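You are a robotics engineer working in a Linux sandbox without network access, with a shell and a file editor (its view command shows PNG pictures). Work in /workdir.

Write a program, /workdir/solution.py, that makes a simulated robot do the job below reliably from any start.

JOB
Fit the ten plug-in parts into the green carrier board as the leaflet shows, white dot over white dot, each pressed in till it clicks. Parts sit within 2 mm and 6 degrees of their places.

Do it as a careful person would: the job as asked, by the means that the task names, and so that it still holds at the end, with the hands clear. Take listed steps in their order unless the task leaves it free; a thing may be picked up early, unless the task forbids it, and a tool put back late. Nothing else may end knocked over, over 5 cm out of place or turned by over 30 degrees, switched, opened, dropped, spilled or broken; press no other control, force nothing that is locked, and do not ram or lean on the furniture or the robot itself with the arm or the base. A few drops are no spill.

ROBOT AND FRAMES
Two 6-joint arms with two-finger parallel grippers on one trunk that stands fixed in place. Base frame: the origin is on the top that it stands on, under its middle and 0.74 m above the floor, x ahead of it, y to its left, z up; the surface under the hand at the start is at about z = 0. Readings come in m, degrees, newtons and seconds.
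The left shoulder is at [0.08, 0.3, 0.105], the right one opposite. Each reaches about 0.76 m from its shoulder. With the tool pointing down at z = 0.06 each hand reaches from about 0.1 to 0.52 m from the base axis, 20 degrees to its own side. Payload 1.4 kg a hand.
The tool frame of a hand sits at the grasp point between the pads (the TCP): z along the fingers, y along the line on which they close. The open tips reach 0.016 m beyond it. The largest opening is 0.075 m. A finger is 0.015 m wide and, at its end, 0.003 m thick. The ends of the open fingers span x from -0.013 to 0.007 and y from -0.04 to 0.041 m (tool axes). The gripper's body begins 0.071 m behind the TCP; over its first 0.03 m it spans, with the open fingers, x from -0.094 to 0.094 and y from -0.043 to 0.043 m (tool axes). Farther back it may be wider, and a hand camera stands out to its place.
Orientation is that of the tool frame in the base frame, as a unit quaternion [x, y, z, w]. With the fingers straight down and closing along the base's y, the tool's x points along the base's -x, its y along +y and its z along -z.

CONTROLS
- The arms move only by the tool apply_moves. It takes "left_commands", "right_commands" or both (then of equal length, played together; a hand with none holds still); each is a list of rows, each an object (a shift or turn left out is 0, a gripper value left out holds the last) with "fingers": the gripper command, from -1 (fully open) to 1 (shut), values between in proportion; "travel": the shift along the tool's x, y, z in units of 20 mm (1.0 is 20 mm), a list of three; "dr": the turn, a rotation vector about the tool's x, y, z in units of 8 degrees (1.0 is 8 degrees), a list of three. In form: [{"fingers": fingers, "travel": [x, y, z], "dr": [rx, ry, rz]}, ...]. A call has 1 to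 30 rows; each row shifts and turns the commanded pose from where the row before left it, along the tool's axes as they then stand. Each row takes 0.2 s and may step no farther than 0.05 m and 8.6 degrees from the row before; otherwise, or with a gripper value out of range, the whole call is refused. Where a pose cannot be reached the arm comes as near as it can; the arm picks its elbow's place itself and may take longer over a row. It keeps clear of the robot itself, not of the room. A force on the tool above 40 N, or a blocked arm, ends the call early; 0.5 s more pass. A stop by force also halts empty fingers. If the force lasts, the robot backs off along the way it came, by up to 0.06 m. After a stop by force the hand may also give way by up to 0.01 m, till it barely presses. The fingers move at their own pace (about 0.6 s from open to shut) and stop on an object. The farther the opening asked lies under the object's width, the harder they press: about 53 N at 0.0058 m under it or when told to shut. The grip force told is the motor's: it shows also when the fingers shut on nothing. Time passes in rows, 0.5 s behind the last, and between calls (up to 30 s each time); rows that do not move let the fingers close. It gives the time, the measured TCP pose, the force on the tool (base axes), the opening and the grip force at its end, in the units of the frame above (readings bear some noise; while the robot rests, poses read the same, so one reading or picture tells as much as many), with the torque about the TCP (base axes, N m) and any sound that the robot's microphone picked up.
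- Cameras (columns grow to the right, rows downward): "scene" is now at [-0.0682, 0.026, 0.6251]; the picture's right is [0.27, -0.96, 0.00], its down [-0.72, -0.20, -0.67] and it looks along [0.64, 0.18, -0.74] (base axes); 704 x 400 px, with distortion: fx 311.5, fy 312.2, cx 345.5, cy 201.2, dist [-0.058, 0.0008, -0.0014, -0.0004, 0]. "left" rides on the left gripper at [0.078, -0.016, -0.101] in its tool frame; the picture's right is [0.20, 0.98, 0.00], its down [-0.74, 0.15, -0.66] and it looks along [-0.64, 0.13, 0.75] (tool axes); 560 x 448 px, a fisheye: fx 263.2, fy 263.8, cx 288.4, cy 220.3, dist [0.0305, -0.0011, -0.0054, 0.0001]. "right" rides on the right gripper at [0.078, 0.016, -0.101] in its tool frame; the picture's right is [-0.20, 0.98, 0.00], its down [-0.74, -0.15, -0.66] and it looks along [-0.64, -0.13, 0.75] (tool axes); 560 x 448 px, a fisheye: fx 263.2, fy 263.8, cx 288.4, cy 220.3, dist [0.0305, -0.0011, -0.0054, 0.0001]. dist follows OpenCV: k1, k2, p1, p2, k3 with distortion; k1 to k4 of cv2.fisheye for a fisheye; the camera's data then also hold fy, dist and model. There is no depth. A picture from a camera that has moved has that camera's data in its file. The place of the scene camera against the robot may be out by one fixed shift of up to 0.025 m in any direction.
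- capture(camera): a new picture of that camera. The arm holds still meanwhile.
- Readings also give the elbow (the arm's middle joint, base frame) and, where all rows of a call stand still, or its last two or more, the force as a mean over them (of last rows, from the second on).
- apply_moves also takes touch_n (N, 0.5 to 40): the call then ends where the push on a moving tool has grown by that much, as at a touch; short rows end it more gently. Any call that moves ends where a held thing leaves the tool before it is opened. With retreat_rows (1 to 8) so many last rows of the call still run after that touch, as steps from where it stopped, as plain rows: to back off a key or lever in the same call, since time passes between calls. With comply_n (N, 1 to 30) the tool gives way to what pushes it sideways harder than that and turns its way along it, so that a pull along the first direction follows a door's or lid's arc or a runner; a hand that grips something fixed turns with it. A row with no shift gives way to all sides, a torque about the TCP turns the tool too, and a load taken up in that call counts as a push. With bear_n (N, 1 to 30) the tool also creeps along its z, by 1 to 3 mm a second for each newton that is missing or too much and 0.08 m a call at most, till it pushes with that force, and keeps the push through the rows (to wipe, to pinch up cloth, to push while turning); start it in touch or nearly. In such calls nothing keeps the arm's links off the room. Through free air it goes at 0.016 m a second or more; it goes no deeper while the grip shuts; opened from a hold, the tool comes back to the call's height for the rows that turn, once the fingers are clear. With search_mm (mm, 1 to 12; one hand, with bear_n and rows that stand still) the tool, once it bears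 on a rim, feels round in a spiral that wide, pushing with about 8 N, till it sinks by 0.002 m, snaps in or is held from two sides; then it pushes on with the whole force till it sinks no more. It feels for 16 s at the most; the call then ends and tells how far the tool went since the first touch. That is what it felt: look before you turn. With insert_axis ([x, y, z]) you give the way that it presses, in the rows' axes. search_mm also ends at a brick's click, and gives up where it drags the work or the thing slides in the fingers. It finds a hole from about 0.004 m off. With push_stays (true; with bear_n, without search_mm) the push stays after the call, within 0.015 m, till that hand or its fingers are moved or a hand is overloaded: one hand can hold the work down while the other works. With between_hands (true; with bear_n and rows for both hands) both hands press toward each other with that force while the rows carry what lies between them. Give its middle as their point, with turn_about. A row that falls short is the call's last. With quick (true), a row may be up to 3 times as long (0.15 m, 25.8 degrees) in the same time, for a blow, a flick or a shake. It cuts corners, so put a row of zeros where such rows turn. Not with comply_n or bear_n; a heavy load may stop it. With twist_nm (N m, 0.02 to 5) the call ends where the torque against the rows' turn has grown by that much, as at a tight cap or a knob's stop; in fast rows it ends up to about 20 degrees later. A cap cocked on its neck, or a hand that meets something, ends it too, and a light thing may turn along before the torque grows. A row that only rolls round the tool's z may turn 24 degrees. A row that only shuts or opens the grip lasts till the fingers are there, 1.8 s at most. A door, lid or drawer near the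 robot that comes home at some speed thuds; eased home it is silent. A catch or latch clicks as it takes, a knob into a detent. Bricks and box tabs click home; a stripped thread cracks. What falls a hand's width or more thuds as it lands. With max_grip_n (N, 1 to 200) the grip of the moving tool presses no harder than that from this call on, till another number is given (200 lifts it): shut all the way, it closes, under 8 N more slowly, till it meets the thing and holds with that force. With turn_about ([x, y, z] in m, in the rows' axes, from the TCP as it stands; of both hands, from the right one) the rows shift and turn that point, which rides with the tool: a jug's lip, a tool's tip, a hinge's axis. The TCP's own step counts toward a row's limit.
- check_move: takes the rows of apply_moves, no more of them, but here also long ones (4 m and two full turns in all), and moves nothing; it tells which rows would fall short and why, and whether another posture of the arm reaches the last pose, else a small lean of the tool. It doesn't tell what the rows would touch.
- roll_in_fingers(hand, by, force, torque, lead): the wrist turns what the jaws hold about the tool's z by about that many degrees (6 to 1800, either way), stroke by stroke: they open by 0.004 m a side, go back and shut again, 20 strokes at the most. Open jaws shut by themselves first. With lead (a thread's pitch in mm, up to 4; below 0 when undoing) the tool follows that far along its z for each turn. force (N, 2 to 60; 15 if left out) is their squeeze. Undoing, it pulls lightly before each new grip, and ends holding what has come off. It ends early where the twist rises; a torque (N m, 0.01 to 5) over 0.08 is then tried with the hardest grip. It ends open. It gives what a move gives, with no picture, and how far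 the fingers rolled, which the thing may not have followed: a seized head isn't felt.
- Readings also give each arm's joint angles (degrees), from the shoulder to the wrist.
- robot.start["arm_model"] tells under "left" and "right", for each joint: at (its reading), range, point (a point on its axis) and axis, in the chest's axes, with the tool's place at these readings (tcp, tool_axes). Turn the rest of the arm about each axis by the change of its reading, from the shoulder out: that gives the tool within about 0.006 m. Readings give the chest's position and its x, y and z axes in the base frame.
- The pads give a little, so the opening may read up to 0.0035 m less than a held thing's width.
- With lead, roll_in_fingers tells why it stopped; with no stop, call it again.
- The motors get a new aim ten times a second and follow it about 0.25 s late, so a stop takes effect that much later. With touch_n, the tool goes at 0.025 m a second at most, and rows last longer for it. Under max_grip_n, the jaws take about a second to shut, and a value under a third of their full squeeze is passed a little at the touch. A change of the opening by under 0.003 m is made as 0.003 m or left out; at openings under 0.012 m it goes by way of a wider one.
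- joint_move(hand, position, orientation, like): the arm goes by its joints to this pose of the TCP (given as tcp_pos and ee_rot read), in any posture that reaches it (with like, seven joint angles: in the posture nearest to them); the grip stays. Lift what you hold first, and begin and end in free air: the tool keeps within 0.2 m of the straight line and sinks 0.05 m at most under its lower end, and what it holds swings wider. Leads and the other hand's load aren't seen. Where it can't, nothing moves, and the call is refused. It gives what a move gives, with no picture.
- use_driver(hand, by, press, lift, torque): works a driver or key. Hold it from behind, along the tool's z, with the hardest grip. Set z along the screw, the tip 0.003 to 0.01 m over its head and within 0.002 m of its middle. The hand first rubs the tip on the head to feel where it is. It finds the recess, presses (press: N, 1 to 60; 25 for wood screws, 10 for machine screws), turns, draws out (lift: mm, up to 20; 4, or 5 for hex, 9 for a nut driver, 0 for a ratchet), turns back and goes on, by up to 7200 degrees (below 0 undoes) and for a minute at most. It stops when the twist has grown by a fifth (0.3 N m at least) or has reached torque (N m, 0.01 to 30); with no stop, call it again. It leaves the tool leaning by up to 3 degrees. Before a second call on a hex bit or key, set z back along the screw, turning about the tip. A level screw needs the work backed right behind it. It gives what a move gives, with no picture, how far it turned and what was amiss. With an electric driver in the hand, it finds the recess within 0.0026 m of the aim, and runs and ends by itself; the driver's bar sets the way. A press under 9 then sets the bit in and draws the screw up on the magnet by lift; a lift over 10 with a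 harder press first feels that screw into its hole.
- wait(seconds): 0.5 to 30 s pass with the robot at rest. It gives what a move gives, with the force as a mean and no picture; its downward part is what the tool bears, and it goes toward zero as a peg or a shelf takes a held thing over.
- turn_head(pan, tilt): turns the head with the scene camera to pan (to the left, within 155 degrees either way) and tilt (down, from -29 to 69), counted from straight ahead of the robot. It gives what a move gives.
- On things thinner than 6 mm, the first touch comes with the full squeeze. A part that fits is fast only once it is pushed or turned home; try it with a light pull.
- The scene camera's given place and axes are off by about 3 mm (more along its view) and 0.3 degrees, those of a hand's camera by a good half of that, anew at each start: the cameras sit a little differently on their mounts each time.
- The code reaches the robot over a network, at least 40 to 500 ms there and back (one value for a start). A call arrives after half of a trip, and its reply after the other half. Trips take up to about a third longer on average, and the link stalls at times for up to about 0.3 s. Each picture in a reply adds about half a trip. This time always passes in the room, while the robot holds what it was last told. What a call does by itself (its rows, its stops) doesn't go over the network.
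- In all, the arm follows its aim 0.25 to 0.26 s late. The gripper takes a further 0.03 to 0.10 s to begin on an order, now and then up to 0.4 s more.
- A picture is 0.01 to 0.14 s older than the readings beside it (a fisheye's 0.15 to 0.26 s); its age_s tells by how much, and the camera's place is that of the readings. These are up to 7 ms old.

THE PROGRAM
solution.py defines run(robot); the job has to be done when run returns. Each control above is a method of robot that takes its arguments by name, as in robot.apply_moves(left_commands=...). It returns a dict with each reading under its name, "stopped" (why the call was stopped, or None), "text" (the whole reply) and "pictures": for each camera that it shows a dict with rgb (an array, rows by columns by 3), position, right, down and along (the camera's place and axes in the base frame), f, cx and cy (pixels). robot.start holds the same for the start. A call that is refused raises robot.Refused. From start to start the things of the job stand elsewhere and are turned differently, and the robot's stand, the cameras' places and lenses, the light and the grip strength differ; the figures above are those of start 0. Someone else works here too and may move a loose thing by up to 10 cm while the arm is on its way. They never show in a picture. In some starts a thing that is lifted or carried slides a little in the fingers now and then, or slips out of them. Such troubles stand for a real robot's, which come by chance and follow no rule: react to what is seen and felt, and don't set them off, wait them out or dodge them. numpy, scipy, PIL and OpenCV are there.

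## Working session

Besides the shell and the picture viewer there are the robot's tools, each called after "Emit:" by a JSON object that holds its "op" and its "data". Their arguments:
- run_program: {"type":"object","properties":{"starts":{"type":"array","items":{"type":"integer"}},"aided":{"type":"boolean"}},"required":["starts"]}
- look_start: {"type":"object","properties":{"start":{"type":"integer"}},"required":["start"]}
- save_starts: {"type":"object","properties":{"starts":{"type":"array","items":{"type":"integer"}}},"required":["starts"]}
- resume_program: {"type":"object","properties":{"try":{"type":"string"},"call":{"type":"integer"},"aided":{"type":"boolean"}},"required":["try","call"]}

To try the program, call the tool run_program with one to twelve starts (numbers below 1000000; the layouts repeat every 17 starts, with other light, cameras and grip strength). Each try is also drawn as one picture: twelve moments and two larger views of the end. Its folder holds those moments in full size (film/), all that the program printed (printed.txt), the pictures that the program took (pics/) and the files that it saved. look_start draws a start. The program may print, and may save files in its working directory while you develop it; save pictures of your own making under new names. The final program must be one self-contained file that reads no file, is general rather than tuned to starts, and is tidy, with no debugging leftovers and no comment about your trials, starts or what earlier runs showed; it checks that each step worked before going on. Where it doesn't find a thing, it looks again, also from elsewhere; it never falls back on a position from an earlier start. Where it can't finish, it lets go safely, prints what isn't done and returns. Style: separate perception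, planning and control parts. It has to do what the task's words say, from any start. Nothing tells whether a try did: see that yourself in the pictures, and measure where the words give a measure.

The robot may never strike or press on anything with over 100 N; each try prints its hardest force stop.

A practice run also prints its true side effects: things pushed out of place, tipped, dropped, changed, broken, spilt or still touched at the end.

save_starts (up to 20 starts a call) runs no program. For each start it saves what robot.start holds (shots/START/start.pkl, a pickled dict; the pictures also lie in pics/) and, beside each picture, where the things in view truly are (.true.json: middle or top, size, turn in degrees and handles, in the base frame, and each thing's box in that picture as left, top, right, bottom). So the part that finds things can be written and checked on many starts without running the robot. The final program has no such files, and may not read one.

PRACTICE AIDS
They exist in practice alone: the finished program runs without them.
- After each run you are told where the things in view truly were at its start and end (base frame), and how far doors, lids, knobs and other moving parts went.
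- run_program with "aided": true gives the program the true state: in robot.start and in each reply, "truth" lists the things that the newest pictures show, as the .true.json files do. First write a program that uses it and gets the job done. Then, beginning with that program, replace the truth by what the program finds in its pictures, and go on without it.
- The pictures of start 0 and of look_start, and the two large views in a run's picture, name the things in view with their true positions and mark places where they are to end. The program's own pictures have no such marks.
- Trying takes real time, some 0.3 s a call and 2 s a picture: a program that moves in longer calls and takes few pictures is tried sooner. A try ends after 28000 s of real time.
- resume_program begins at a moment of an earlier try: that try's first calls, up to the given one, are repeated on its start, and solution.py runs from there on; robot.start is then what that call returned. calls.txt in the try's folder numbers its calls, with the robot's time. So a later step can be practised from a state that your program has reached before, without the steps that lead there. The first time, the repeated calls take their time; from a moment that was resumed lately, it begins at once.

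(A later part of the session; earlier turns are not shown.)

```bash
cd /workdir && grep -v "poise\|went" runs/021_start6/printed.txt | cut -c1-220 | head -330
```

```text
[9 24s] calibrate 0.89 [-11.2 -12.2   1.    0.   -0.4  -2.8]
[9 24s]    mount 0.85 [  79.7   15.5 -101.8]
[11 31s] calibrate 0.93 [ 0.6  0.  -2.9  0.6  0.2  0. ]
[11 31s]    mount 0.84 [  79.5   15.5 -101.5]
[13 35s] calibrate 0.92 [ 1.   2.4 -0.   0.1  0.2 -0.1]
[13 35s]    mount 0.78 [  79.9   15.5 -102.2]
[15 42s] calibrate 0.88 [ 1.3  0.4 -1.5  0.9 -0.1 -0.3]
[15 42s]    mount 0.87 [  79.5   15.5 -101.5]
[18 55s] calibrate 0.86 [ 1.4 -0.9 -0.3  0.8  0.4  0.1]
[18 55s]    mount 0.89 [  79.7   15.6 -101.8]
[20 62s] calibrate 0.91 [-0.4  1.5  0.3  0.1  0.3  0.1]
[20 62s]    mount 0.84 [  78.9   15.4 -101.2]
[20 62s] calibrated right [-0.49  0.1   0.48  0.32 -1.75 -2.95] [  79.6   15.5 -101.6]
[20 62s] set up [311.9 -10.   18. ] y-90.0 [-19.7   8.4  -6.6] [518.  -8.   0.] y0.0
[20 62s] scene [('radi', [472.0, -106.0]), ('driv', [384.0, 163.0]), ('sens', [260.0, 210.0]), ('rela', [232.0, -279.0]), ('buzz', [216.0, -219.0]), ('driv', [195.0, -151.0]), ('proc', [167.0, -16.0]), ('proc?', [144.0, 
[20 62s] scene [('radi', [472.0, -106.0]), ('driv', [384.0, 163.0]), ('sens', [260.0, 210.0]), ('rela', [232.0, -279.0]), ('buzz', [216.0, -219.0]), ('driv', [195.0, -151.0]), ('proc', [167.0, -16.0]), ('fuse', [141.0, 1
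[20 62s] ===== 0 driver [384.  162.5  10.3]
[20 62s]    plan left 6 w 15.10 pitch 0 cant 0 final
[25 86s] calibrate 0.92 [18.2 -2.7  9.7  1.3 -2.6 -2. ]
[25 86s]    mount 0.75 [ 75.8 -15.6 -97.7]
[27 92s] calibrate 0.93 [-1.4  1.2 -0.4  0.2 -0.8  0.3]
[27 92s]    mount 0.91 [ 75.5 -15.9 -97.9]
[29 100s] calibrate 0.88 [-0.2  2.   3.1  0.4  0.4  0.2]
[29 100s]    mount 0.91 [ 75.4 -15.9 -97.9]
[32 113s] calibrate 0.79 [-0.2  1.5  0.2  0.1 -0.2 -0.3]
[32 113s]    mount 0.85 [ 75.6 -15.7 -97.3]
[34 120s] calibrate 0.92 [-1.8 -0.3  1.4  0.6 -0.1 -0.4]
[34 120s]    mount 0.84 [ 75.7 -15.7 -98. ]
[36 126s] calibrate 0.93 [-0.6 -0.1  0.   0.1 -0.2 -0.1]
[36 126s]    mount 0.75 [ 75.2 -15.7 -97. ]
[36 126s] calibrated left [-0.69  0.33  0.39  2.75  0.99  1.64] [ 75.5 -15.8 -97.9]
[40 139s]    seen exactly driver 0.88 [374.6 169.2  -2.1] y-125.1 whole [('dri', 0.878, -125), ('dri', 0.691, 55)] | vs truth [-10.   5.  -3.] yaw 1 tilt 0/0
[40 139s]    plan left 6 w 15.10 pitch 0 cant 0 final
[44 151s]    seen exactly driver 0.81 [374.5 168.4  -1.8] y-124.7 whole [('dri', 0.812, -125), ('dri', 0.682, 55)] | vs truth [-10.   4.  -3.] yaw 1 tilt 0/0
[44 151s]    plan left 6 w 15.10 pitch 0 cant 0 final
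[51 159s]    width 22.70
[51 159s]    trouble: the fingers haven't closed on the part as planned
[54 162s] SETBACK the fingers haven't closed on the part as planned
[54 162s] ===== 0 driver [ 194.7 -150.7   10.3]
[54 162s]    plan right 1 w 15.10 pitch 0 cant 0 [120. -80.   0.] y-60.0 up [0. 0. 1.]
[60 183s]    seen exactly driver 0.84 [ 191.7 -149.7    1.4] y-28.6 whole [('dri', 0.843, -29), ('dri', 0.716, 151)] | vs truth [-6.  0.  1.] yaw 1 tilt 0/0
[60 183s]    plan right 1 w 15.10 pitch 0 cant 0 [120. -80.   0.] y-60.0 up [0. 0. 1.]
[66 191s]    grasped w 13.90 off [ 2.4  0.4  1.6 -0.   0.4 -0.1]
[68 193s]    in hand p 0.86 [-0.4  0.1 -0.2] | vs truth [-6. -0.  1.] yaw 1 tilt 0/0
[70 197s]    in hand p 0.89 [ 0.  -0.1 -0. ] | vs truth [-6.  0.  2.] yaw 1 tilt 0/0
[75 204s] ===== 0 driver [ 125.6 -169.3   10.3]
[75 204s]    plan left 1 w 15.10 pitch 0 cant 0 final
[81 227s]    seen exactly driver 0.88 [ 122.5 -169.7    2.4] y-112.3 whole [('dri', 0.879, -112), ('dri', 0.754, 68), ('dri', 0.689, 68), ('dri', 0.528, -25)] | vs truth [-7. -1.  2.] yaw 1 tilt 0/0
[81 227s]    plan left 1 w 15.10 pitch 0 cant -13 final
[86 234s]    grasped w 14.60 off [ 0.   -0.    0.   -0.23  0.   -0.  ]
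[88 235s]    in hand p 0.62 [-0.8  1.3 -0.6] | vs truth [-5. -0.  3.] yaw 1 tilt 12/6
[91 242s]    call left 0 {'sync': 1} [352.1  64.   67.5] F [-8.0, 4.8, -2.5] w 14.10 
[92 242s]    socket b 0.93 [-1.8 -1.9 -1.3] p 0.67 [ 0.2 -0.4  0.2] OFF [1.9, 0.9, 19.1, 0.0, -0.1, -0.4]
[96 248s]    LANDED aimed [0. 0.] by readings [ 0.1 -0.8  6.1 -0.7  0.3 -0. ] F [-3.6, 2.0, 4.4] 3 [0.1, 0.5, -1] [-0.1, 0.1, -1]
[97 250s]    call left 5 {'bear_n': 12} [350.5  65.1  53.8] F [-2.4, 2.4, 10.0] w 14.10 
[98 250s]    socket b 0.93 [-0.8 -1.4 -3.1] p 0.74 [-0.1 -0.6  0.1] OFF [0.3, -1.4, 6.9, -0.9, 0.2, -0.0]
[99 252s]    call left 0 {'sync': 1} [350.1  66.   55.2] F [-7.2, 5.2, -2.2] w 14.10 
[99 252s]    miss [-0.9 -0.7  0. ]
[101 254s]    call left 0 {'sync': 1} [352.3  64.8  65.2] F [-1.3, 1.0, -1.0] w 14.10 
[102 254s]    socket b 0.92 [-0.5 -1.7 -1.1] p 0.75 [ 0.1 -0.1  0.1] OFF [0.2, 2.2, 14.2, -0.3, 0.2, -0.0]
[106 260s]    LANDED aimed [0. 0.] by readings [ 0.3  1.5  1.3 -0.8  0.5  0.3] F [-2.0, 1.9, 2.0] 3 [0.3, -0.9, 0] [0.4, 0.0, 1]
[107 262s]    call left 5 {'bear_n': 12} [352.3  64.4  48.5] F [4.0, -2.2, 10.4] w 14.10 
[108 262s]    socket b 0.92 [-0.5 -1.4 -2.5] p 0.73 [ 0. -0.  0.] OFF [0.6, 1.7, -0.9, -0.6, 0.5, 0.3]
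[109 266s]    call left 12 {'bear_n': 30} [349.8  65.9  42.8] F [2.0, 0.6, 26.8] w 13.90 heard: snap
[110 267s]    call left 0 {'sync': 1} [351.7  65.8  48.3] F [7.5, -4.5, 5.9] w 13.90 
[111 267s]    socket b 0.92 [-0.5 -1.5 -1.3] p 0.79 [-0.3 -0.1 -0.2] OFF [0.0, 2.1, -2.2, 0.4, -0.7, 0.2]
[114 270s] ===== 1 driver [120.  -80.   10.3]
[114 270s]    plan left 1 w 15.10 pitch 0 cant 0 final
[117 277s]    seen exactly driver 0.86 [120.2 -79.2   1.5] y-60.2 whole [('dri', 0.861, -60), ('dri', 0.733, 120)] | vs truth [-8. -0.  1.] yaw 1 tilt 0/0
[117 277s]    plan left 1 w 15.10 pitch 0 cant 0 final
[121 282s]    grasped w 14.10 off [-0.1  0.6  0.6 -0.  -0.1  0.1]
[123 284s]    in hand p 0.89 [-0.4  0.  -0.2] | vs truth [-8.  0.  2.] yaw 0 tilt 0/1
[126 292s]    call left 0 {'sync': 1} [350.9  19.   62.7] F [-0.9, -0.1, -0.8] w 14.10 
[127 292s]    socket b 0.93 [-0.8 -1.  -0.8] p 0.86 [0.2 0.  0.1] OFF [0.8, -0.9, 17.3, 0.0, 0.2, 0.0]
[129 296s]    LANDED aimed [0. 0.] by readings [ 0.7 -0.8  4.4 -0.5  0.4 -0.3] F [-7.1, 6.3, 2.1] 1 [0.2, -0.2, 0] [0.2, -0.2, 0]
[130 298s]    call left 5 {'bear_n': 12} [351.7  19.   48.9] F [4.4, -3.8, 12.8] w 14.10 
[131 298s]    socket b 0.93 [-0.8 -0.7 -2.6] p 0.84 [-0. -0. -0.] OFF [0.9, -0.5, 5.4, -0.3, 0.2, -0.3]
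[132 300s]    call left 0 {'sync': 1} [351.3  20.2  50.5] F [-9.4, 7.8, -3.3] w 14.10 
[132 300s]    miss [-0.5 -0.5  0. ]
[134 302s]    call left 0 {'sync': 1} [352.9  18.1  63.8] F [1.4, -1.8, 0.5] w 14.10 
[135 302s]    socket b 0.94 [-0.5 -1.1 -0.6] p 0.84 [ 0.  0. -0.] OFF [1.4, 1.7, 17.4, 0.0, 0.1, -0.0]
[144 313s]    LANDED aimed [0.2 0.2] by readings [ 0.8 -0.5  3.6 -0.9  0.8 -0.1] F [1.4, 0.1, 2.7] 8 [-0.6, -0.0, 1] [0.3, 0.2, 1]
[145 315s]    call left 5 {'bear_n': 12} [352.   18.6  48.8] F [4.3, -3.0, 10.5] w 14.10 
[146 315s]    socket b 0.93 [-0.2 -1.  -2.2] p 0.84 [-0.1 -0.1 -0. ] OFF [0.5, 0.4, 4.2, -0.6, 0.4, 0.0]
[147 319s]    call left 12 {'bear_n': 30} [351.   19.4  40.1] F [1.5, -0.5, 25.9] w 14.10 heard: snap
[148 320s]    call left 0 {'sync': 1} [351.9  19.7  45.1] F [0.9, 0.0, 1.5] w 14.10 
[149 320s]    socket b 0.93 [-0.4 -1.6 -0.9] p 0.81 [-0.   0.1 -0. ] OFF [0.1, 1.3, -0.7, 0.2, -0.8, 0.4]
[152 324s] ===== 2 driver [374.5 168.4   8.5]
[152 324s]    plan left 1 w 15.10 pitch 0 cant 0 final
[155 329s]    seen exactly driver 0.84 [374.1 169.9  -0.4] y-124.4 whole [('dri', 0.839, -124), ('dri', 0.705, 55), ('dri', 0.704, 56), ('dri', 0.509, -34)] | vs truth [-11.   6.  -1.] yaw 2 tilt 0/0
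[155 329s]    plan left 1 w 15.10 pitch 0 cant 0 final
[159 334s]    grasped w 14.10 off [ 0.  -0.1 -0.2 -0.1  0.1  0.2]
[161 336s]    in hand p 0.82 [0.1 0.  0.1] | vs truth [-12.   6.   0.] yaw 2 tilt 0/0
[165 350s]    call left 0 {'sync': 1} [353.3 -25.   58.9] F [-1.1, 2.9, -1.7] w 14.10 
[166 350s]    socket b 0.92 [-0.2 -1.1 -0.3] p 0.87 [ 0.1 -0.1  0.1] OFF [-1.9, 0.6, 13.6, -0.3, 0.9, 0.2]
[173 359s]    LANDED aimed [0. 0.] by readings [-0.7 -0.5  4.5 -0.6  0.4  0.1] F [-8.2, 9.0, 0.2] 6 [0.2, -0.4, 2] [0.3, 0.3, 2]
[174 361s]    call left 5 {'bear_n': 12} [352.9 -26.8  49.4] F [7.0, -5.6, 11.8] w 14.10 
[175 361s]    socket b 0.92 [ 0.3 -0.7 -1.7] p 0.84 [-0.  -0.1 -0. ] OFF [-0.2, -0.2, 5.5, -0.3, 0.3, 0.1]
[176 365s]    call left 12 {'bear_n': 30} [352.4 -27.1  40.7] F [2.7, -1.8, 23.7] w 14.10 heard: snap
[177 366s]    call left 0 {'sync': 1} [352.1 -26.4  45.2] F [-6.0, 5.0, -2.8] w 14.10 
[178 366s]    socket b 0.92 [-0.  -1.8 -0.6] p 0.80 [-0.5  0.1 -0.3] OFF [0.5, 0.8, 0.5, 0.3, -1.8, 0.2]
[183 377s]    seen exactly regulator 0.52 [112.6 210.3   4.5] y68.1  [('reg', 0.524, 68), ('reg', 0.415, 56)] | vs truth [-12.   1.   4.] yaw 1 tilt 0/0
[187 388s] scene [('radi', [472.0, -106.0]), ('sens', [260.0, 210.0]), ('rela', [232.0, -279.0]), ('buzz', [216.0, -219.0]), ('proc', [167.0, -16.0]), ('fuse', [141.0, 123.0]), ('buzz?', [116.0, -423.0])]
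[190 398s]    seen radio 0.70 [ 470.6 -100.7   -0. ] y105.0 whole  | vs truth [-6.  3. -0.] yaw -3 tilt 0/0
[196 414s] scene [('sens', [260.0, 210.0]), ('radi', [471.0, -101.0]), ('fuse', [141.0, 123.0]), ('proc', [167.0, -16.0]), ('buzz', [216.0, -219.0]), ('rela', [232.0, -279.0])]
[198 417s] scene [('radi', [471.0, -101.0]), ('rela', [232.0, -279.0]), ('buzz', [216.0, -219.0]), ('proc', [167.0, -16.0]), ('sens', [260.0, 210.0]), ('fuse', [141.0, 123.0])]
[203 431s]    blob unexplained [ 472.3 -104.8   10. ]
[214 468s]    seen relay 0.50 [ 228.6 -264.5    9. ] y15.0 whole  | vs truth [-4.  3.  0.] yaw -2 tilt 90/90
[219 486s]    seen processor 0.48 [ 125.9 -503.4    0. ] y-90.0   | vs truth [ -45. -488.   -1.] yaw 75 tilt 0/0
[224 505s]    seen buzzer 0.67 [ 20.2 -52.1   8.8] y165.0   | vs truth [-199.  176.   -0.] yaw -5 tilt 90/0
[229 521s]    seen sensor 0.19 [251.1 215.5  -0. ] y180.0 whole  | vs truth [-13.   5.  -0.] yaw 9 tilt 0/0
[237 544s]    seen processor 0.60 [ 351.4 -658.8    0. ] y0.0   | vs truth [ 180. -644.   -1.] yaw 165 tilt 0/0
[237 544s]    seen sensor 0.34 [ 375.7 -678.7   -0. ] y180.0   | vs truth [ 112. -889.   -0.] yaw 9 tilt 0/0
[241 559s]    seen fuse 0.31 [401.8 671.5   5. ] y-30.0   | vs truth [254. 539.   0.] yaw -102 tilt 90/90
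[244 570s]    seen relay 0.76 [ 125.9 -232.9    9. ] y-135.0   | vs truth [-119.   56.    0.] yaw -152 tilt 90/90
[244 570s]    seen relay 0.89 [ 463.3 -113.     0. ] y105.0   | vs truth [227. 167.   4.] yaw 88 tilt 0/90
[249 586s]    seen processor 0.84 [ 57.9 645.7   0. ] y-165.0   | vs truth [-113.  661.   -1.] yaw -0 tilt 0/0
[252 596s]    seen processor 0.39 [160.6 161.2   0. ] y-75.0   | vs truth [-10. 176.  -1.] yaw 90 tilt 0/0
[258 619s]    seen sensor 0.53 [220.4 654.2  -0. ] y90.0   | vs truth [-44. 444.  -0.] yaw -81 tilt 0/0
[258 619s]    seen sensor 0.88 [117.6 216.6  -0. ] y-105.0   | vs truth [-146.    7.   -0.] yaw 84 tilt 0/0
[260 625s] ===== 4 processor [167.  -15.5   6.2]
[260 625s]    plan left 6 w 26.00 pitch 0 cant 0 final
[264 636s]    seen exactly processor 0.82 [163.  -13.8   1.2] y-164.7 whole [('pro', 0.819, -165)] | vs truth [-8.  1.  0.] yaw 0 tilt 0/0
[264 636s]    plan left 6 w 26.00 pitch 0 cant 0 final
[268 641s]    grasped w 25.00 off [-0.   0.3 -0.5 -0.   0.1 -0.1]
[270 643s]    in hand p 0.63 [0.1 0.1 0.1] | vs truth [-8.  2.  0.] yaw 0 tilt 0/0
[273 650s]    call left 0 {'sync': 1} [305.9  49.2  58. ] F [-2.3, 0.9, -1.2] w 25.00 
[274 650s]    socket b 0.79 [-3.4 -0.4  0.3] p 0.71 [0.1 0.1 0.1] OFF [4.5, -0.5, 19.0, 0.7, -0.9, -0.2]
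[282 660s]    LANDED aimed [0. 0.] by readings [ 1.1 -0.4 -0.7 -1.   1.  -0.1] F [-2.6, 1.8, 3.5] 7 [-0.6, 0.1, -3] [-0.2, 0.1, -2]
[283 662s]    call left 5 {'bear_n': 12} [306.6  51.7  36.7] F [2.3, -3.1, 9.9] w 25.00 
[284 662s]    socket b 0.71 [-3.2 -0.7 -1.4] p 0.63 [-1.  -0.1 -0.6] OFF [2.4, 0.0, -0.2, -0.6, 0.8, 0.0]
[285 666s]    call left 12 {'bear_n': 30} [305.1  53.1  32.4] F [0.3, -2.3, 27.5] w 25.00 heard: snap
[286 667s]    call left 0 {'sync': 1} [306.   52.   37.3] F [1.4, -1.6, 2.3] w 25.00 
[287 667s]    socket b 0.71 [-3.5 -0.8 -0.1] p 0.61 [-0.2 -0.  -0.1] OFF [2.6, -0.0, -0.9, 0.5, 0.6, 0.0]
[290 671s] ===== 5 sensor [259.9 210.    8.9]
[290 671s]    plan left 1 w 9.50 pitch 0 cant 0 final
[293 676s]    seen exactly sensor 0.77 [252.3 214.7   0. ] y172.9 whole [('sen', 0.766, 173)] | vs truth [-12.   5.  -0.] yaw 2 tilt 0/0
[293 676s]    plan left 1 w 9.50 pitch 0 cant 0 final
[298 682s]    width 20.80
[298 682s]    trouble: the fingers haven't closed on the part as planned
[301 686s] SETBACK the fingers haven't closed on the part as planned
[301 686s] ===== 5 sensor [252.3 214.7   8.9]
[301 686s]    plan left 1 w 9.50 pitch 0 cant 0 final
[304 688s]    seen exactly sensor 0.76 [253.  214.4   0.3] y173.5 whole [('sen', 0.76, 174)] | vs truth [-12.   4.   0.] yaw 2 tilt 0/0
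[304 688s]    plan left 1 w 9.50 pitch 0 cant 0 final
[308 692s]    grasped w 9.00 off [ 0.3 -1.   0.4 -0.1 -0.  -0.1]
[310 694s]    in hand p 0.90 [-0.3  0.3 -0.2] | vs truth [-12.   3.   0.] yaw 0 tilt 0/2
[314 706s]    call left 0 {'sync': 1} [308.8 -14.5  64.8] F [-5.7, 6.0, -2.6] w 9.00 
[315 706s]    socket b 0.91 [-0.6 -1.3 -0.6] p 0.94 [ 0.2 -0.1  0.1] OFF [-0.1, 2.4, 20.0, 0.2, -0.1, 0.3]
[325 718s]    LANDED aimed [0. 0.] by readings [ 0.3 -0.5  1.3 -0.7  0.8 -0.1] F [-2.9, 3.1, 2.2] 8 [0.9, 0.9, -1] [0.5, -0.1, -2]
[326 720s]    call left 5 {'bear_n': 12} [306.1 -15.9  45.1] F [2.0, -1.1, 10.1] w 9.00 
[327 720s]    socket b 0.90 [ 0.2 -1.8 -2.1] p 0.89 [ 0.3 -0.1  0.2] OFF [0.1, -0.4, 1.5, -0.7, 0.7, 0.0]
[328 724s]    call left 12 {'bear_n': 30} [305.2 -14.9  39.8] F [2.4, 0.3, 26.1] w 9.00 heard: snap
[329 725s]    call left 0 {'sync': 1} [306.3 -15.2  45.2] F [0.1, -2.2, 0.8] w 9.00 
[330 725s]    socket b 0.90 [ 0.2 -1.8 -0.8] p 0.88 [-0.  0. -0.] OFF [0.2, -0.1, 0.4, -0.4, -0.9, 0.3]
[333 729s] ===== 6 radio [ 470.6 -100.7    9.9]
[333 729s]    plan right 7 w 20.00 pitch 0 cant 0 final
[339 751s]    seen exactly radio 0.77 [470.2 -97.9   2.2] y108.1 whole [('rad', 0.774, 108)] | vs truth [-7.  6.  2.] yaw 0 tilt 0/0
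[339 751s]    plan right 7 w 20.00 pitch 0 cant 0 final
[344 757s]    grasped w 18.90 off [-0.   0.6  0.8 -0.1  0.  -0. ]
[346 758s]    in hand p 0.63 [0.2 0.1 0.2] | vs truth [-6.  6.  2.] yaw 0 tilt 1/0
[350 771s]    call right 0 {'sync': 1} [307.8 -70.9  58.3] F [-3.6, -4.0, -1.0] w 18.90 
[351 771s]    socket b 0.83 [ 1.4  1.2 -0.3] p 0.66 [0.1 0.1 0. ] OFF [-1.6, -1.0, 19.3, -0.4, 0.2, 0.5]
[354 776s]    LANDED aimed [0. 0.] by readings [ 0.3 -0.6  3.4 -1.  -1.1  0.2] F [-2.4, -2.3, 3.5] 2 [1.1, 0.5, -2] [0.3, -0.3, -2]
[355 778s]    call right 5 {'bear_n': 12} [309.  -72.1  41.3] F [2.0, 3.8, 12.5] w 18.90 
[356 778s]    socket b 0.79 [ 1.1  1.4 -1.7] p 0.67 [-0.1  0.1 -0.1] OFF [0.4, -0.3, 3.5, -0.9, -0.8, 0.2]
[357 782s]    call right 12 {'bear_n': 30} [307.7 -73.7  36.9] F [0.8, 2.8, 28.1] w 18.90 heard: snap
[358 783s]    call right 0 {'sync': 1} [308.7 -72.9  41.3] F [-0.4, -0.6, 0.0] w 18.90 
[359 783s]    socket b 0.78 [ 1.6  1.4 -0.7] p 0.67 [-0.  -0.1 -0. ] OFF [0.3, -0.1, 2.5, 0.1, -0.0, 0.2]
[362 787s] ===== 9 buzzer [ 216.3 -218.7    8.5]
[362 787s]    plan right 12 w 17.50 pitch 0 cant 0 final
< truncated 105 characters >847, 52), ('buz', 0.84, -129), ('buz', 0.679, 137), ('buz', 0.679, -42)] | vs truth [-6.  2. -1.] yaw 0 tilt 0/0
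[366 796s]    seen relay 0.74 [  42.  -448.4    9. ] y-60.0   | vs truth [-205. -175.    0.] yaw -77 tilt 90/90
[366 796s]    plan right 12 w 17.50 pitch 0 cant 0 final
[370 801s]    grasped w 16.30 off [-0.1 -0.6 -0.7 -0.2 -0.1 -0.1]
[372 803s]    in hand p 0.90 [ 0.3 -0.2  0.2] | vs truth [-6.  2.  0.] yaw 10 tilt 0/0
[376 814s]    call right 0 {'sync': 1} [264.8 -65.4  64.6] F [-2.6, -3.0, -0.4] w 16.30 
[377 814s]    socket b 0.82 [ 1.6  1.4 -0.8] p 0.86 [-0. -0.  0.] OFF [0.5, -1.4, 20.7, -0.1, -0.2, 0.5]
[383 822s]    LANDED aimed [0. 0.] by readings [-0.1  0.1  1.3  1.7 -0.2 -0. ] F [-1.8, -1.2, 3.7] 5 [-0.4, 0.3, -2] [0.2, 0.3, -1]
[384 824s]    call right 5 {'bear_n': 12} [265.3 -65.9  44.4] F [0.8, 2.5, 12.6] w 16.30 
[385 824s]    socket b 0.80 [ 1.1  1.6 -1.8] p 0.82 [ 0.1 -0.2  0. ] OFF [-0.2, 0.1, 1.6, 1.8, -0.0, -0.0]
[386 828s]    call right 12 {'bear_n': 30} [263.6 -67.6  39.4] F [-2.2, 2.4, 30.4] w 16.30 heard: snap
[387 829s]    call right 0 {'sync': 1} [264.3 -66.7  44.3] F [-0.8, -1.5, 0.5] w 16.30 
[388 829s]    socket b 0.79 [ 1.8  1.  -1.1] p 0.81 [-0.1 -0.1 -0.1] OFF [-0.2, -0.2, 0.7, 0.8, 0.6, 0.2]
[391 833s] ===== 7 relay [ 231.8 -276.6    9. ]
[391 833s]    plan right 18 w 24.00 pitch -36 cant 0 [ 320. -240.    0.] y60.0 up [0. 0. 1.]
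[395 844s]    seen exactly relay 0.73 [ 226.5 -265.2   11.6] y18.0 whole [('rel', 0.728, -162), ('rel', 0.613, 165)] | vs truth [-6.  3.  3.] yaw 1 tilt 90/90
[395 844s]    plan right 18 w 24.00 pitch -36 cant 0 [ 320. -240.    0.] y60.0 up [0. 0. 1.]
[399 851s]    grasped w 23.00 off [-1.6  0.7  0.2  0.2  2.7 -0.3]
[401 852s]    in hand p 0.92 [0.7 0.1 0.4] | vs truth [-5.  3.  2.] yaw 1 tilt 90/90
[404 864s]    in hand p 0.90 [0.  0.1 0. ] | vs truth [-5.  4. -1.] yaw 2 tilt 6/7
[409 870s] ===== 7 relay [ 320.  -240.    12.5]
[409 870s]    plan right 0 w 24.00 pitch 0 cant 0 final
[412 877s]    seen exactly relay 0.89 [ 322.1 -239.8   -2.7] y58.4 whole [('rel', 0.888, 58), ('rel', 0.887, 58), ('rel', 0.498, 168)] | vs truth [-4.  1. -3.] yaw 0 tilt 0/0
[412 877s]    plan right 0 w 24.00 pitch 0 cant 0 final
[416 882s]    grasped w 23.00 off [-1.1 -0.5 -1.6  0.  -0.2 -0.2]
[418 884s]    in hand p 0.89 [ 0.1 -0.3  0.1] | vs truth [-4.  2. -3.] yaw 0 tilt 0/0
[421 892s]    call right 0 {'sync': 1} [261.5  52.6  64.2] F [1.7, 2.6, 1.0] w 23.00 
[422 892s]    socket b 0.82 [0.4 0.1 1. ] p 0.87 [-0.  -0.3 -0.1] OFF [2.2, 0.4, 17.2, -0.2, 0.0, -0.0]
[425 897s]    LANDED aimed [0. 0.] by readings [-0.5 -0.3  2.   0.5  0.8 -0.1] F [-3.4, -4.1, 1.4] 2 [-0.6, -0.1, 0] [0.4, -0.2, 0]
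[426 899s]    call right 5 {'bear_n': 12} [262.6  51.2  44.9] F [3.4, 4.4, 10.5] w 23.00 
[427 899s]    socket b 0.81 [-0.4 -0.8 -0.1] p 0.87 [0.  0.1 0. ] OFF [-0.4, -1.1, -1.1, 0.6, 0.6, -0.1]
[428 903s]    call right 12 {'bear_n': 30} [261.9  49.4  39.9] F [3.1, 1.3, 26.7] w 23.20 heard: snap
[429 904s]    call right 0 {'sync': 1} [262.8  49.5  44.7] F [-3.1, -2.8, -0.8] w 23.20 
[430 904s]    socket b 0.81 [ 0.7 -0.5  0.6] p 0.89 [-0.   0.1 -0. ] OFF [-0.2, -1.2, -2.1, -0.2, -1.2, -0.2]
[433 907s] ===== 8 fuse [140.5 122.5   5. ]
[433 907s]    plan left 12 w 22.00 pitch 0 cant 0 [131.8 117.5   5. ] y120.0 up [0. 1. 0.]
[439 930s]    seen exactly fuse 0.92 [124.6 127.5   0.8] y72.9 whole [('fus', 0.921, 73), ('fus', 0.868, -108), ('fus', 0.826, 163), ('fus', 0.806, -16), ('fus', 0.801, -21)] | vs truth [-9.  1. -4.] yaw 1 tilt 90/90
[439 930s]    plan left 12 w 22.00 pitch 0 cant 13 [275.  231.3   5. ] y150.0 up [0. 1. 0.]
[443 936s]    grasped w 21.80 off [ 0.    0.    0.01  0.22 -0.    0.  ]
[445 938s]    in hand p 0.69 [-0.2  0.8 -0.2] | vs truth [-7.  3. -4.] yaw 1 tilt 90/90
[447 943s]    in hand p 0.65 [-0.1  0.  -0. ] | vs truth [-12.   6.  -6.] yaw 1 tilt 90/90
[452 949s] ===== 8 fuse [280. 240.   5.]
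[452 949s]    plan left 18 w 22.00 pitch -36 cant 0 [280. 240.   0.] y30.0 up [0. 0. 1.]
[455 954s]    seen exactly fuse 0.60 [274.7 226.6   6. ] y148.9 whole [('fus', 0.601, -31), ('fus', 0.546, 56), ('fus', 0.526, -117), ('fus', 0.526, 150), ('fus', 0.46, 170)] | vs truth [-14.   2.   1.] yaw -0 tilt 90/90
[455 954s]    plan left 18 w 22.00 pitch -36 cant 0 [279.9 235.2   0. ] y30.0 up [0. 0. 1.]
[459 961s]    grasped w 21.00 off [-0.1 -0.2 -0.6 -0.   3.1  0.1]
[461 963s]    in hand p 0.87 [0.4 0.1 0.2] | vs truth [-14.   2.   1.] yaw 1 tilt 90/90
[464 972s]    in hand p 0.84 [-0.1 -0.1 -0. ] | vs truth [-12.   2.  -1.] yaw 0 tilt 6/7
[469 978s] ===== 8 fuse [279.9 235.2  10.1]
[469 978s]    plan left 0 w 22.00 pitch 0 cant 0 final
[472 984s]    seen exactly fuse 0.79 [279.5 236.5  -5.1] y30.4 whole [('fus', 0.793, 30)] | vs truth [-11.   3.  -5.] yaw 1 tilt 0/0
[472 984s]    plan left 0 w 22.00 pitch 0 cant 0 final
[478 992s]    grasped w 20.80 off [ 1.2 -0.8  1.4  0.2  0.2 -0.1]
[480 993s]    in hand p 0.62 [-1.   0.7 -0.7] | vs truth [-10.   2.  -6.] yaw -0 tilt 0/3
[484 1006s]    call left 0 {'sync': 1} [264.6  -7.2  66.7] F [-2.4, 2.8, -0.8] w 20.80 
[485 1006s]    socket b 0.86 [-0.2 -1.2 -1. ] p 0.62 [-2.1  0.5  1.8] OFF [1.5, -4.3, 19.2, -0.5, -0.2, 0.3]
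[489 1013s]    LANDED aimed [0. 0.] by readings [ 2.   1.1 -0.7  1.  -1.3 -0.1] F [-4.1, 5.8, 0.2] 3 [-0.5, -1.1, -1] [0.4, 0.1, -2]
[490 1015s]    call left 5 {'bear_n': 12} [260.4  -7.9  45.5] F [1.8, -1.8, 11.3] w 20.80 
[491 1015s]    socket b 0.82 [ 0.3 -1.6 -2.8] p 0.69 [-1.9  0.7  1.9] OFF [2.6, -1.7, -2.3, 0.9, -1.3, 0.1]
[492 1019s]    call left 12 {'bear_n': 30} [259.1  -6.4  41.8] F [3.2, -0.4, 28.6] w 20.80 
[493 1019s]    socket b 0.82 [-0.8 -3.  -6.3] p 0.71 [-2.3  0.8  3.5] OFF [3.0, -3.9, -6.2, 1.1, 0.2, 0.3]
[494 1021s]    call left 0 {'sync': 1} [260.4  -7.4  46.6] F [0.6, -1.0, 2.3] w 20.80 
[494 1021s]    miss [ 0.8 -0.8  0. ]
[496 1023s]    call left 0 {'sync': 1} [264.2  -8.9  63.1] F [-2.3, 1.8, -1.4] w 20.80 
[497 1023s]    socket b 0.86 [-0.3 -1.7 -1.2] p 0.49 [0.8 0.1 0.5] OFF [0.1, -2.8, 17.1, -0.2, -0.0, 0.1]
[506 1034s]    LANDED aimed [0. 0.] by readings [ 1.4  1.1  0.4  1.  -1.3  0.1] F [-4.7, 5.3, 2.3] 8 [-0.8, 1.2, -3] [-0.1, -0.1, -2]
[507 1036s]    call left 5 {'bear_n': 12} [260.3  -9.   45.6] F [3.5, -3.7, 13.6] w 20.80 
[508 1036s]    socket b 0.81 [ 0.3 -1.6 -2.7] p 0.60 [-0.3  0.1 -0.2] OFF [1.4, 1.1, 1.3, 1.0, -1.3, 0.2]
[509 1040s]    call left 12 {'bear_n': 30} [258.9  -7.7  41.7] F [2.2, 1.8, 28.2] w 20.80 
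[510 1040s]    socket b 0.82 [-0.7 -3.2 -6.5] p 0.59 [0.1 0.1 0. ] OFF [1.1, 1.3, 1.1, 1.4, 0.2, 0.6]
[511 1042s]    call left 0 {'sync': 1} [260.3  -8.4  46.7] F [2.0, -2.4, 1.9] w 20.80 
[511 1042s]    miss [ 0.2 -0.   0. ]
[513 1045s]    call left 0 {'sync': 1} [264.8 -10.3  61.8] F [-2.0, 1.3, -2.6] w 20.80 
[514 1045s]    socket b 0.87 [-0.7 -0.5 -0.8] p 0.64 [ 6.6 -0.   0.9] OFF [-1.4, 3.9, 15.0, -0.2, -0.3, 0.2]
[518 1051s]    LANDED aimed [-0.4  0.2] by readings [ 1.4  1.6 -0.8  1.1 -1.3 -0.1] F [-4.6, 3.5, 1.2] 3 [-0.7, -0.2, -1] [-0.2, 0.0, -1]
[519 1053s]    call left 5 {'bear_n': 12} [267.   -8.7  44.5] F [3.4, -3.0, 10.2] w 20.80 
[520 1053s]    socket b 0.83 [ 0.2 -1.3 -2.5] p 0.74 [-1.2 -1.   4.5] OFF [0.6, 0.4, -5.2, 1.1, -1.2, -0.1]
[521 1057s]    call left 12 {'bear_n': 30} [265.7  -7.5  36.9] F [1.6, 1.1, 26.8] w 20.80 
[522 1057s]    socket b 0.81 [-0.2 -2.3 -5.3] p 0.67 [-0.9 -0.3 -0.5] OFF [0.1, 0.2, -9.4, 2.0, 0.6, -0.1]
[523 1059s]    call left 0 {'sync': 1} [266.1  -7.6  41. ] F [-1.3, 0.9, 0.8] w 20.80 
[523 1059s]    miss [-1.4  5.7  0. ]
[525 1061s]    call left 0 {'sync': 1} [273.8  -6.7  58.4] F [1.3, -1.9, 1.3] w 20.80 
[526 1061s]    socket b 0.86 [-0. -1. -1.] p 0.74 [-1.9 -0.1 -1. ] OFF [-0.2, -3.3, 20.0, -0.1, -0.2, 0.3]
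[533 1071s]    LANDED aimed [-0.4  0.2] by readings [-0.3 -0.5  7.5  0.7 -0.4  0.2] F [-5.9, 7.5, 3.4] 6 [-0.4, -1.0, -1] [0.1, -0.3, -1]
[534 1073s]    call left 5 {'bear_n': 12} [271.   -7.7  45.3] F [3.1, -0.8, 12.8] w 20.80 
[535 1073s]    socket b 0.83 [ 0.2 -1.7 -2.7] p 0.68 [1.2 0.4 0.6] OFF [-0.5, 0.3, 8.1, 0.8, -0.4, 0.2]
[536 1077s]    call left 12 {'bear_n': 30} [269.4  -6.3  41.6] F [2.6, -0.2, 28.5] w 20.80 
[537 1077s]    socket b 0.83 [-0.9 -3.4 -6.6] p 0.64 [0.9 0.3 0.5] OFF [-0.4, 1.2, 7.7, 0.9, 1.3, 0.5]
[538 1079s]    call left 0 {'sync': 1} [270.9  -7.4  46.7] F [4.6, -4.5, 4.0] w 20.80 
[538 1079s]    miss [-1.  -3.8  0. ]
[540 1082s]    call left 0 {'sync': 1} [270.4  -8.8  62.8] F [-3.5, 5.3, -2.2] w 20.80 
[541 1082s]    socket b 0.85 [ 0.  -2.2 -1.3] p 0.72 [-1.9 -0.5 -1. ] OFF [-1.2, -4.4, 18.0, -0.1, 0.1, 0.2]
[543 1086s]    LANDED aimed [-0.4  0.2] by readings [ 1.2 -0.2 -2.7  1.2 -1.3  0.3] F [-1.2, 0.4, 1.8] 1 [0.4, -0.1, 0] [0.4, -0.1, 0]
[544 1088s]    call left 5 {'bear_n': 12} [266.6  -8.   40.5] F [2.8, -2.5, 10.9] w 20.80 
[545 1088s]    socket b 0.82 [-0.2 -1.1 -2.4] p 0.67 [-0.7  0.1  4.6] OFF [0.3, 0.3, -7.7, 1.2, -1.2, 0.1]
[546 1092s]    call left 12 {'bear_n': 30} [264.5  -6.9  36. ] F [2.1, 1.0, 27.8] w 20.80 
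[547 1092s]    socket b 0.81 [-0.8 -3.2 -6.3] p 0.64 [-0.2  0.1 -0.1] OFF [0.1, 0.1, -8.4, 1.1, 0.3, 0.2]
[548 1094s]    call left 0 {'sync': 1} [266.2  -7.6  40.8] F [1.4, -2.0, 2.5] w 20.80 
[548 1094s]    miss [-1.9  3.7  0. ]
[550 1096s]    call left 0 {'sync': 1} [272.4  -7.1  56.7] F [-3.3, 3.9, -1.8] w 20.80 
[551 1096s]    socket b 0.85 [-0.5 -1.1 -1.1] p 0.62 [-2.9 -0.1 -1.6] OFF [-0.9, -3.9, 18.5, -0.1, -0.4, 0.1]
[553 1100s]    LANDED aimed [-0.4  0.2] by readings [-0.1 -0.1  7.8  0.7 -0.7 -0. ] F [-5.0, 6.9, 4.3] 1 [0.2, 0.1, 0] [0.2, 0.1, 0]
[554 1102s]    call left 5 {'bear_n': 12} [269.2  -6.7  45.3] F [1.3, -1.1, 12.0] w 20.80 
[555 1102s]    socket b 0.84 [ 0.2 -1.9 -2.9] p 0.67 [ 0.7 -0.3  0.4] OFF [-0.0, -0.6, 8.5, 0.6, -0.6, 0.1]
[556 1106s]    call left 12 {'bear_n': 30} [267.9  -5.6  41.6] F [3.3, 0.7, 29.3] w 20.80 
[557 1106s]    socket b 0.83 [-0.7 -3.3 -6.6] p 0.69 [ 1.1 -0.1  0.7] OFF [-0.3, 0.6, 7.8, 0.8, 0.5, 0.3]
[558 1108s]    call left 0 {'sync': 1} [268.7  -6.1  46.6] F [-3.2, 5.7, -0.8] w 20.80 
[558 1108s]    miss [-0.1 -3.8  0. ]
[560 1110s]    call left 0 {'sync': 1} [268.2  -7.1  60.5] F [-0.4, 2.0, -0.2] w 20.80 
[561 1110s]    socket b 0.85 [-0.1 -1.6 -1.1] p 0.63 [-5.   0.9 -0.1] OFF [0.8, -7.3, 14.7, -0.3, -0.4, 0.0]
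[569 1120s]    LANDED aimed [-0.4  0.2] by readings [-0.2  1.4  0.6  1.  -1.   0.1] F [-0.9, 3.0, 2.4] 7 [-1.2, 0.4, 0] [-0.3, 0.3, 1]
[570 1122s]    call left 5 {'bear_n': 12} [260.6  -8.5  45.6] F [1.4, -1.4, 11.2] w 20.80 
[571 1122s]    socket b 0.82 [ 0.1 -1.  -2.4] p 0.64 [-1.7  0.5  2.1] OFF [0.5, -0.1, -0.9, 1.0, -1.0, 0.0]
[572 1126s]    call left 12 {'bear_n': 30} [258.7  -7.4  41.6] F [4.1, 0.9, 27.4] w 20.80 
[573 1126s]    socket b 0.82 [-0.7 -3.1 -6.4] p 0.61 [0.2 0.4 0.1] OFF [0.5, 0.2, -1.2, 1.4, 0.4, 0.4]
[574 1128s]    call left 0 {'sync': 1} [260.   -8.2  46.4] F [2.0, -1.2, 2.5] w 20.80 
[574 1128s]    miss [-0.9  0.4  0. ]
[576 1131s]    call left 0 {'sync': 1} [263.3  -8.7  61.4] F [-1.3, 0.9, -1.0] w 20.80 
[577 1131s]    socket b 0.86 [ 0.  -1.4 -1.1] p 0.55 [0.3 0.3 0.1] OFF [0.1, -1.7, 16.0, -0.2, -0.1, 0.0]
[579 1135s]    LANDED aimed [0. 0.] by readings [ 1.3  0.7  0.9  1.  -1.1  0. ] F [-3.2, 4.3, 2.7] 1 [0.3, 0.1, -2] [0.3, 0.1, -2]
[580 1136s]    call left 5 {'bear_n': 12} [261.1  -8.3  45.4] F [3.0, -2.1, 11.7] w 20.80 
[581 1136s]    socket b 0.81 [ 0.3 -1.7 -2.6] p 0.59 [ 1.8 -0.5 -1.7] OFF [0.5, 2.5, 3.2, 1.0, -1.1, 0.1]
[582 1140s]    call left 12 {'bear_n': 30} [259.7  -7.1  41.4] F [3.0, 0.0, 29.1] w 20.80 
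[583 1140s]    socket b 0.81 [-0.7 -3.3 -6.5] p 0.60 [ 1.3 -0.3 -2. ] OFF [0.0, 3.9, 5.0, 1.3, 0.3, 0.5]
[584 1142s]    call left 0 {'sync': 1} [260.5  -7.7  46.5] F [0.9, -0.5, 1.6] w 20.80 
[584 1142s]    miss [-0.3  0.9  0. ]
[586 1145s]    call left 0 {'sync': 1} [264.9  -8.9  61.6] F [-1.0, 0.3, -0.6] w 20.80 
[587 1145s]    socket b 0.86 [-0.4 -1.  -1.3] p 0.66 [6.3 0.2 0.7] OFF [-0.7, 4.3, 15.5, -0.3, -0.1, 0.1]
[590 1150s]    LANDED aimed [-0.2 -0.4] by readings [ 0.4  1.9  0.   1.3 -1.4 -0.2] F [-5.6, 7.9, -0.7] 2 [-0.5, 0.7, 1] [-0.1, 0.3, 0]
[591 1152s]    call left 5 {'bear_n': 12} [268.9  -8.5  44.9] F [-0.4, 0.3, 10.1] w 20.80 
[592 1152s]    socket b 0.82 [-0.9 -0.1 -2.5] p 0.64 [-0.8 -0.1 -0.4] OFF [-0.2, 1.1, 0.8, 1.3, -1.3, -0.2]
[593 1156s]    call left 12 {'bear_n': 30} [266.5  -8.3  41.1] F [0.6, 2.1, 27.6] w 20.80 
[594 1156s]    socket b 0.83 [-0.2 -2.3 -5.8] p 0.61 [-0.4  0.1 -0.2] OFF [-0.1, 1.0, 0.4, 1.6, 0.5, -0.1]
[595 1158s]    call left 0 {'sync': 1} [266.5  -7.6  45.8] F [-0.7, 0.2, 1.4] w 20.80 
[595 1158s]    miss [0.3 1.8 0. ]
[597 1160s]    call left 0 {'sync': 1} [269.2  -8.3  61.4] F [-2.8, 3.9, -1.3] w 20.80 
[598 1160s]    socket b 0.85 [ 0.1 -2.  -1.2] p 0.65 [-2.4 -0.8 -1.2] OFF [-0.6, -4.0, 18.2, -0.4, -0.2, 0.3]
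[606 1170s]    LANDED aimed [-0.2 -0.4] by readings [ 0.6 -0.  -1.   1.1 -1.1  0.3] F [-2.6, 4.0, 0.8] 7 [0.5, 0.0, 0] [0.3, 0.0, 0]
[607 1172s]    call left 5 {'bear_n': 12} [266.   -8.1  40.6] F [3.0, -4.2, 11.1] w 20.80 
[608 1172s]    socket b 0.82 [ 0.3 -1.4 -2.3] p 0.59 [-0.2  0.  -0.1] OFF [0.1, -0.0, -1.3, 1.1, -0.9, 0.2]
[609 1176s]    call left 12 {'bear_n': 30} [264.4  -7.   35.9] F [2.9, 0.7, 28.7] w 20.80 
[610 1176s]    socket b 0.82 [-0.7 -3.2 -6.4] p 0.59 [-0.1 -0.  -0. ] OFF [-0.2, -0.2, -2.0, 1.0, 0.4, 0.3]
[611 1178s]    call left 0 {'sync': 1} [265.7  -7.1  40.8] F [-2.9, 3.0, -0.3] w 20.80 
[611 1178s]    miss [-0.9  0.4  0. ]
[613 1181s]    call left 0 {'sync': 1} [269.   -5.6  54.1] F [0.8, -0.9, 1.1] w 20.80 
[614 1181s]    socket b 0.86 [ 0.6 -1.4 -1.1] p 0.60 [ 1.1 -0.1  5.6] OFF [2.2, -0.7, 8.7, -0.2, -0.5, 0.2]
[621 1190s]    LANDED aimed [-0.2 -0.6] by readings [ 1.  -0.2  1.3  0.9 -1.   0.1] F [-0.4, 0.4, 3.7] 6 [0.8, -1.4, -3] [-0.1, 0.1, -2]
[622 1192s]    call left 5 {'bear_n': 12} [268.8  -7.5  45.5] F [-0.6, 2.4, 7.7] w 20.80 
[623 1192s]    socket b 0.82 [ 0.5 -1.7 -2.6] p 0.72 [ 1.  -0.1  0.5] OFF [0.5, 0.7, 1.1, 0.8, -0.9, 0.1]
[624 1196s]    call left 12 {'bear_n': 30} [267.5  -6.2  41.9] F [1.2, 2.1, 26.2] w 20.80 
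[625 1196s]    socket b 0.82 [-0.5 -3.  -6.2] p 0.74 [0.2 0.1 0.1] OFF [0.3, 0.9, 0.8, 0.7, 0.3, 0.3]
[626 1198s]    call left 0 {'sync': 1} [268.7  -6.9  46.8] F [1.9, -0.9, 1.1] w 20.80 
[626 1198s]    miss [-0.7 -0.1  0. ]
[628 1200s]    call left 0 {'sync': 1} [272.4  -6.4  61.8] F [-0.5, 1.7, -0.7] w 20.80 
[629 1200s]    socket b 0.86 [-0.2 -1.5 -1. ] p 0.81 [-0.4 -0.3 -0.2] OFF [0.2, -2.9, 16.2, 0.1, -0.3, 0.2]
[632 1205s]    LANDED aimed [0.6 0.2] by readings [ 1.7  0.6  1.   1.3 -1.1  0.1] F [-3.7, 6.2, 1.9] 2 [-0.2, 0.5, 0] [0.1, -0.2, 0]
[633 1207s]    call left 5 {'bear_n': 12} [269.5  -5.4  45.4] F [-1.0, 2.8, 9.9] w 20.80 
[634 1207s]    socket b 0.83 [-0.  -1.4 -2.7] p 0.69 [ 0.3 -0.6  0.2] OFF [1.2, 0.9, 1.4, 1.4, -1.0, 0.2]
[635 1211s]    call left 12 {'bear_n': 30} [268.1  -4.3  41.5] F [2.5, 0.4, 28.9] w 20.80 
```

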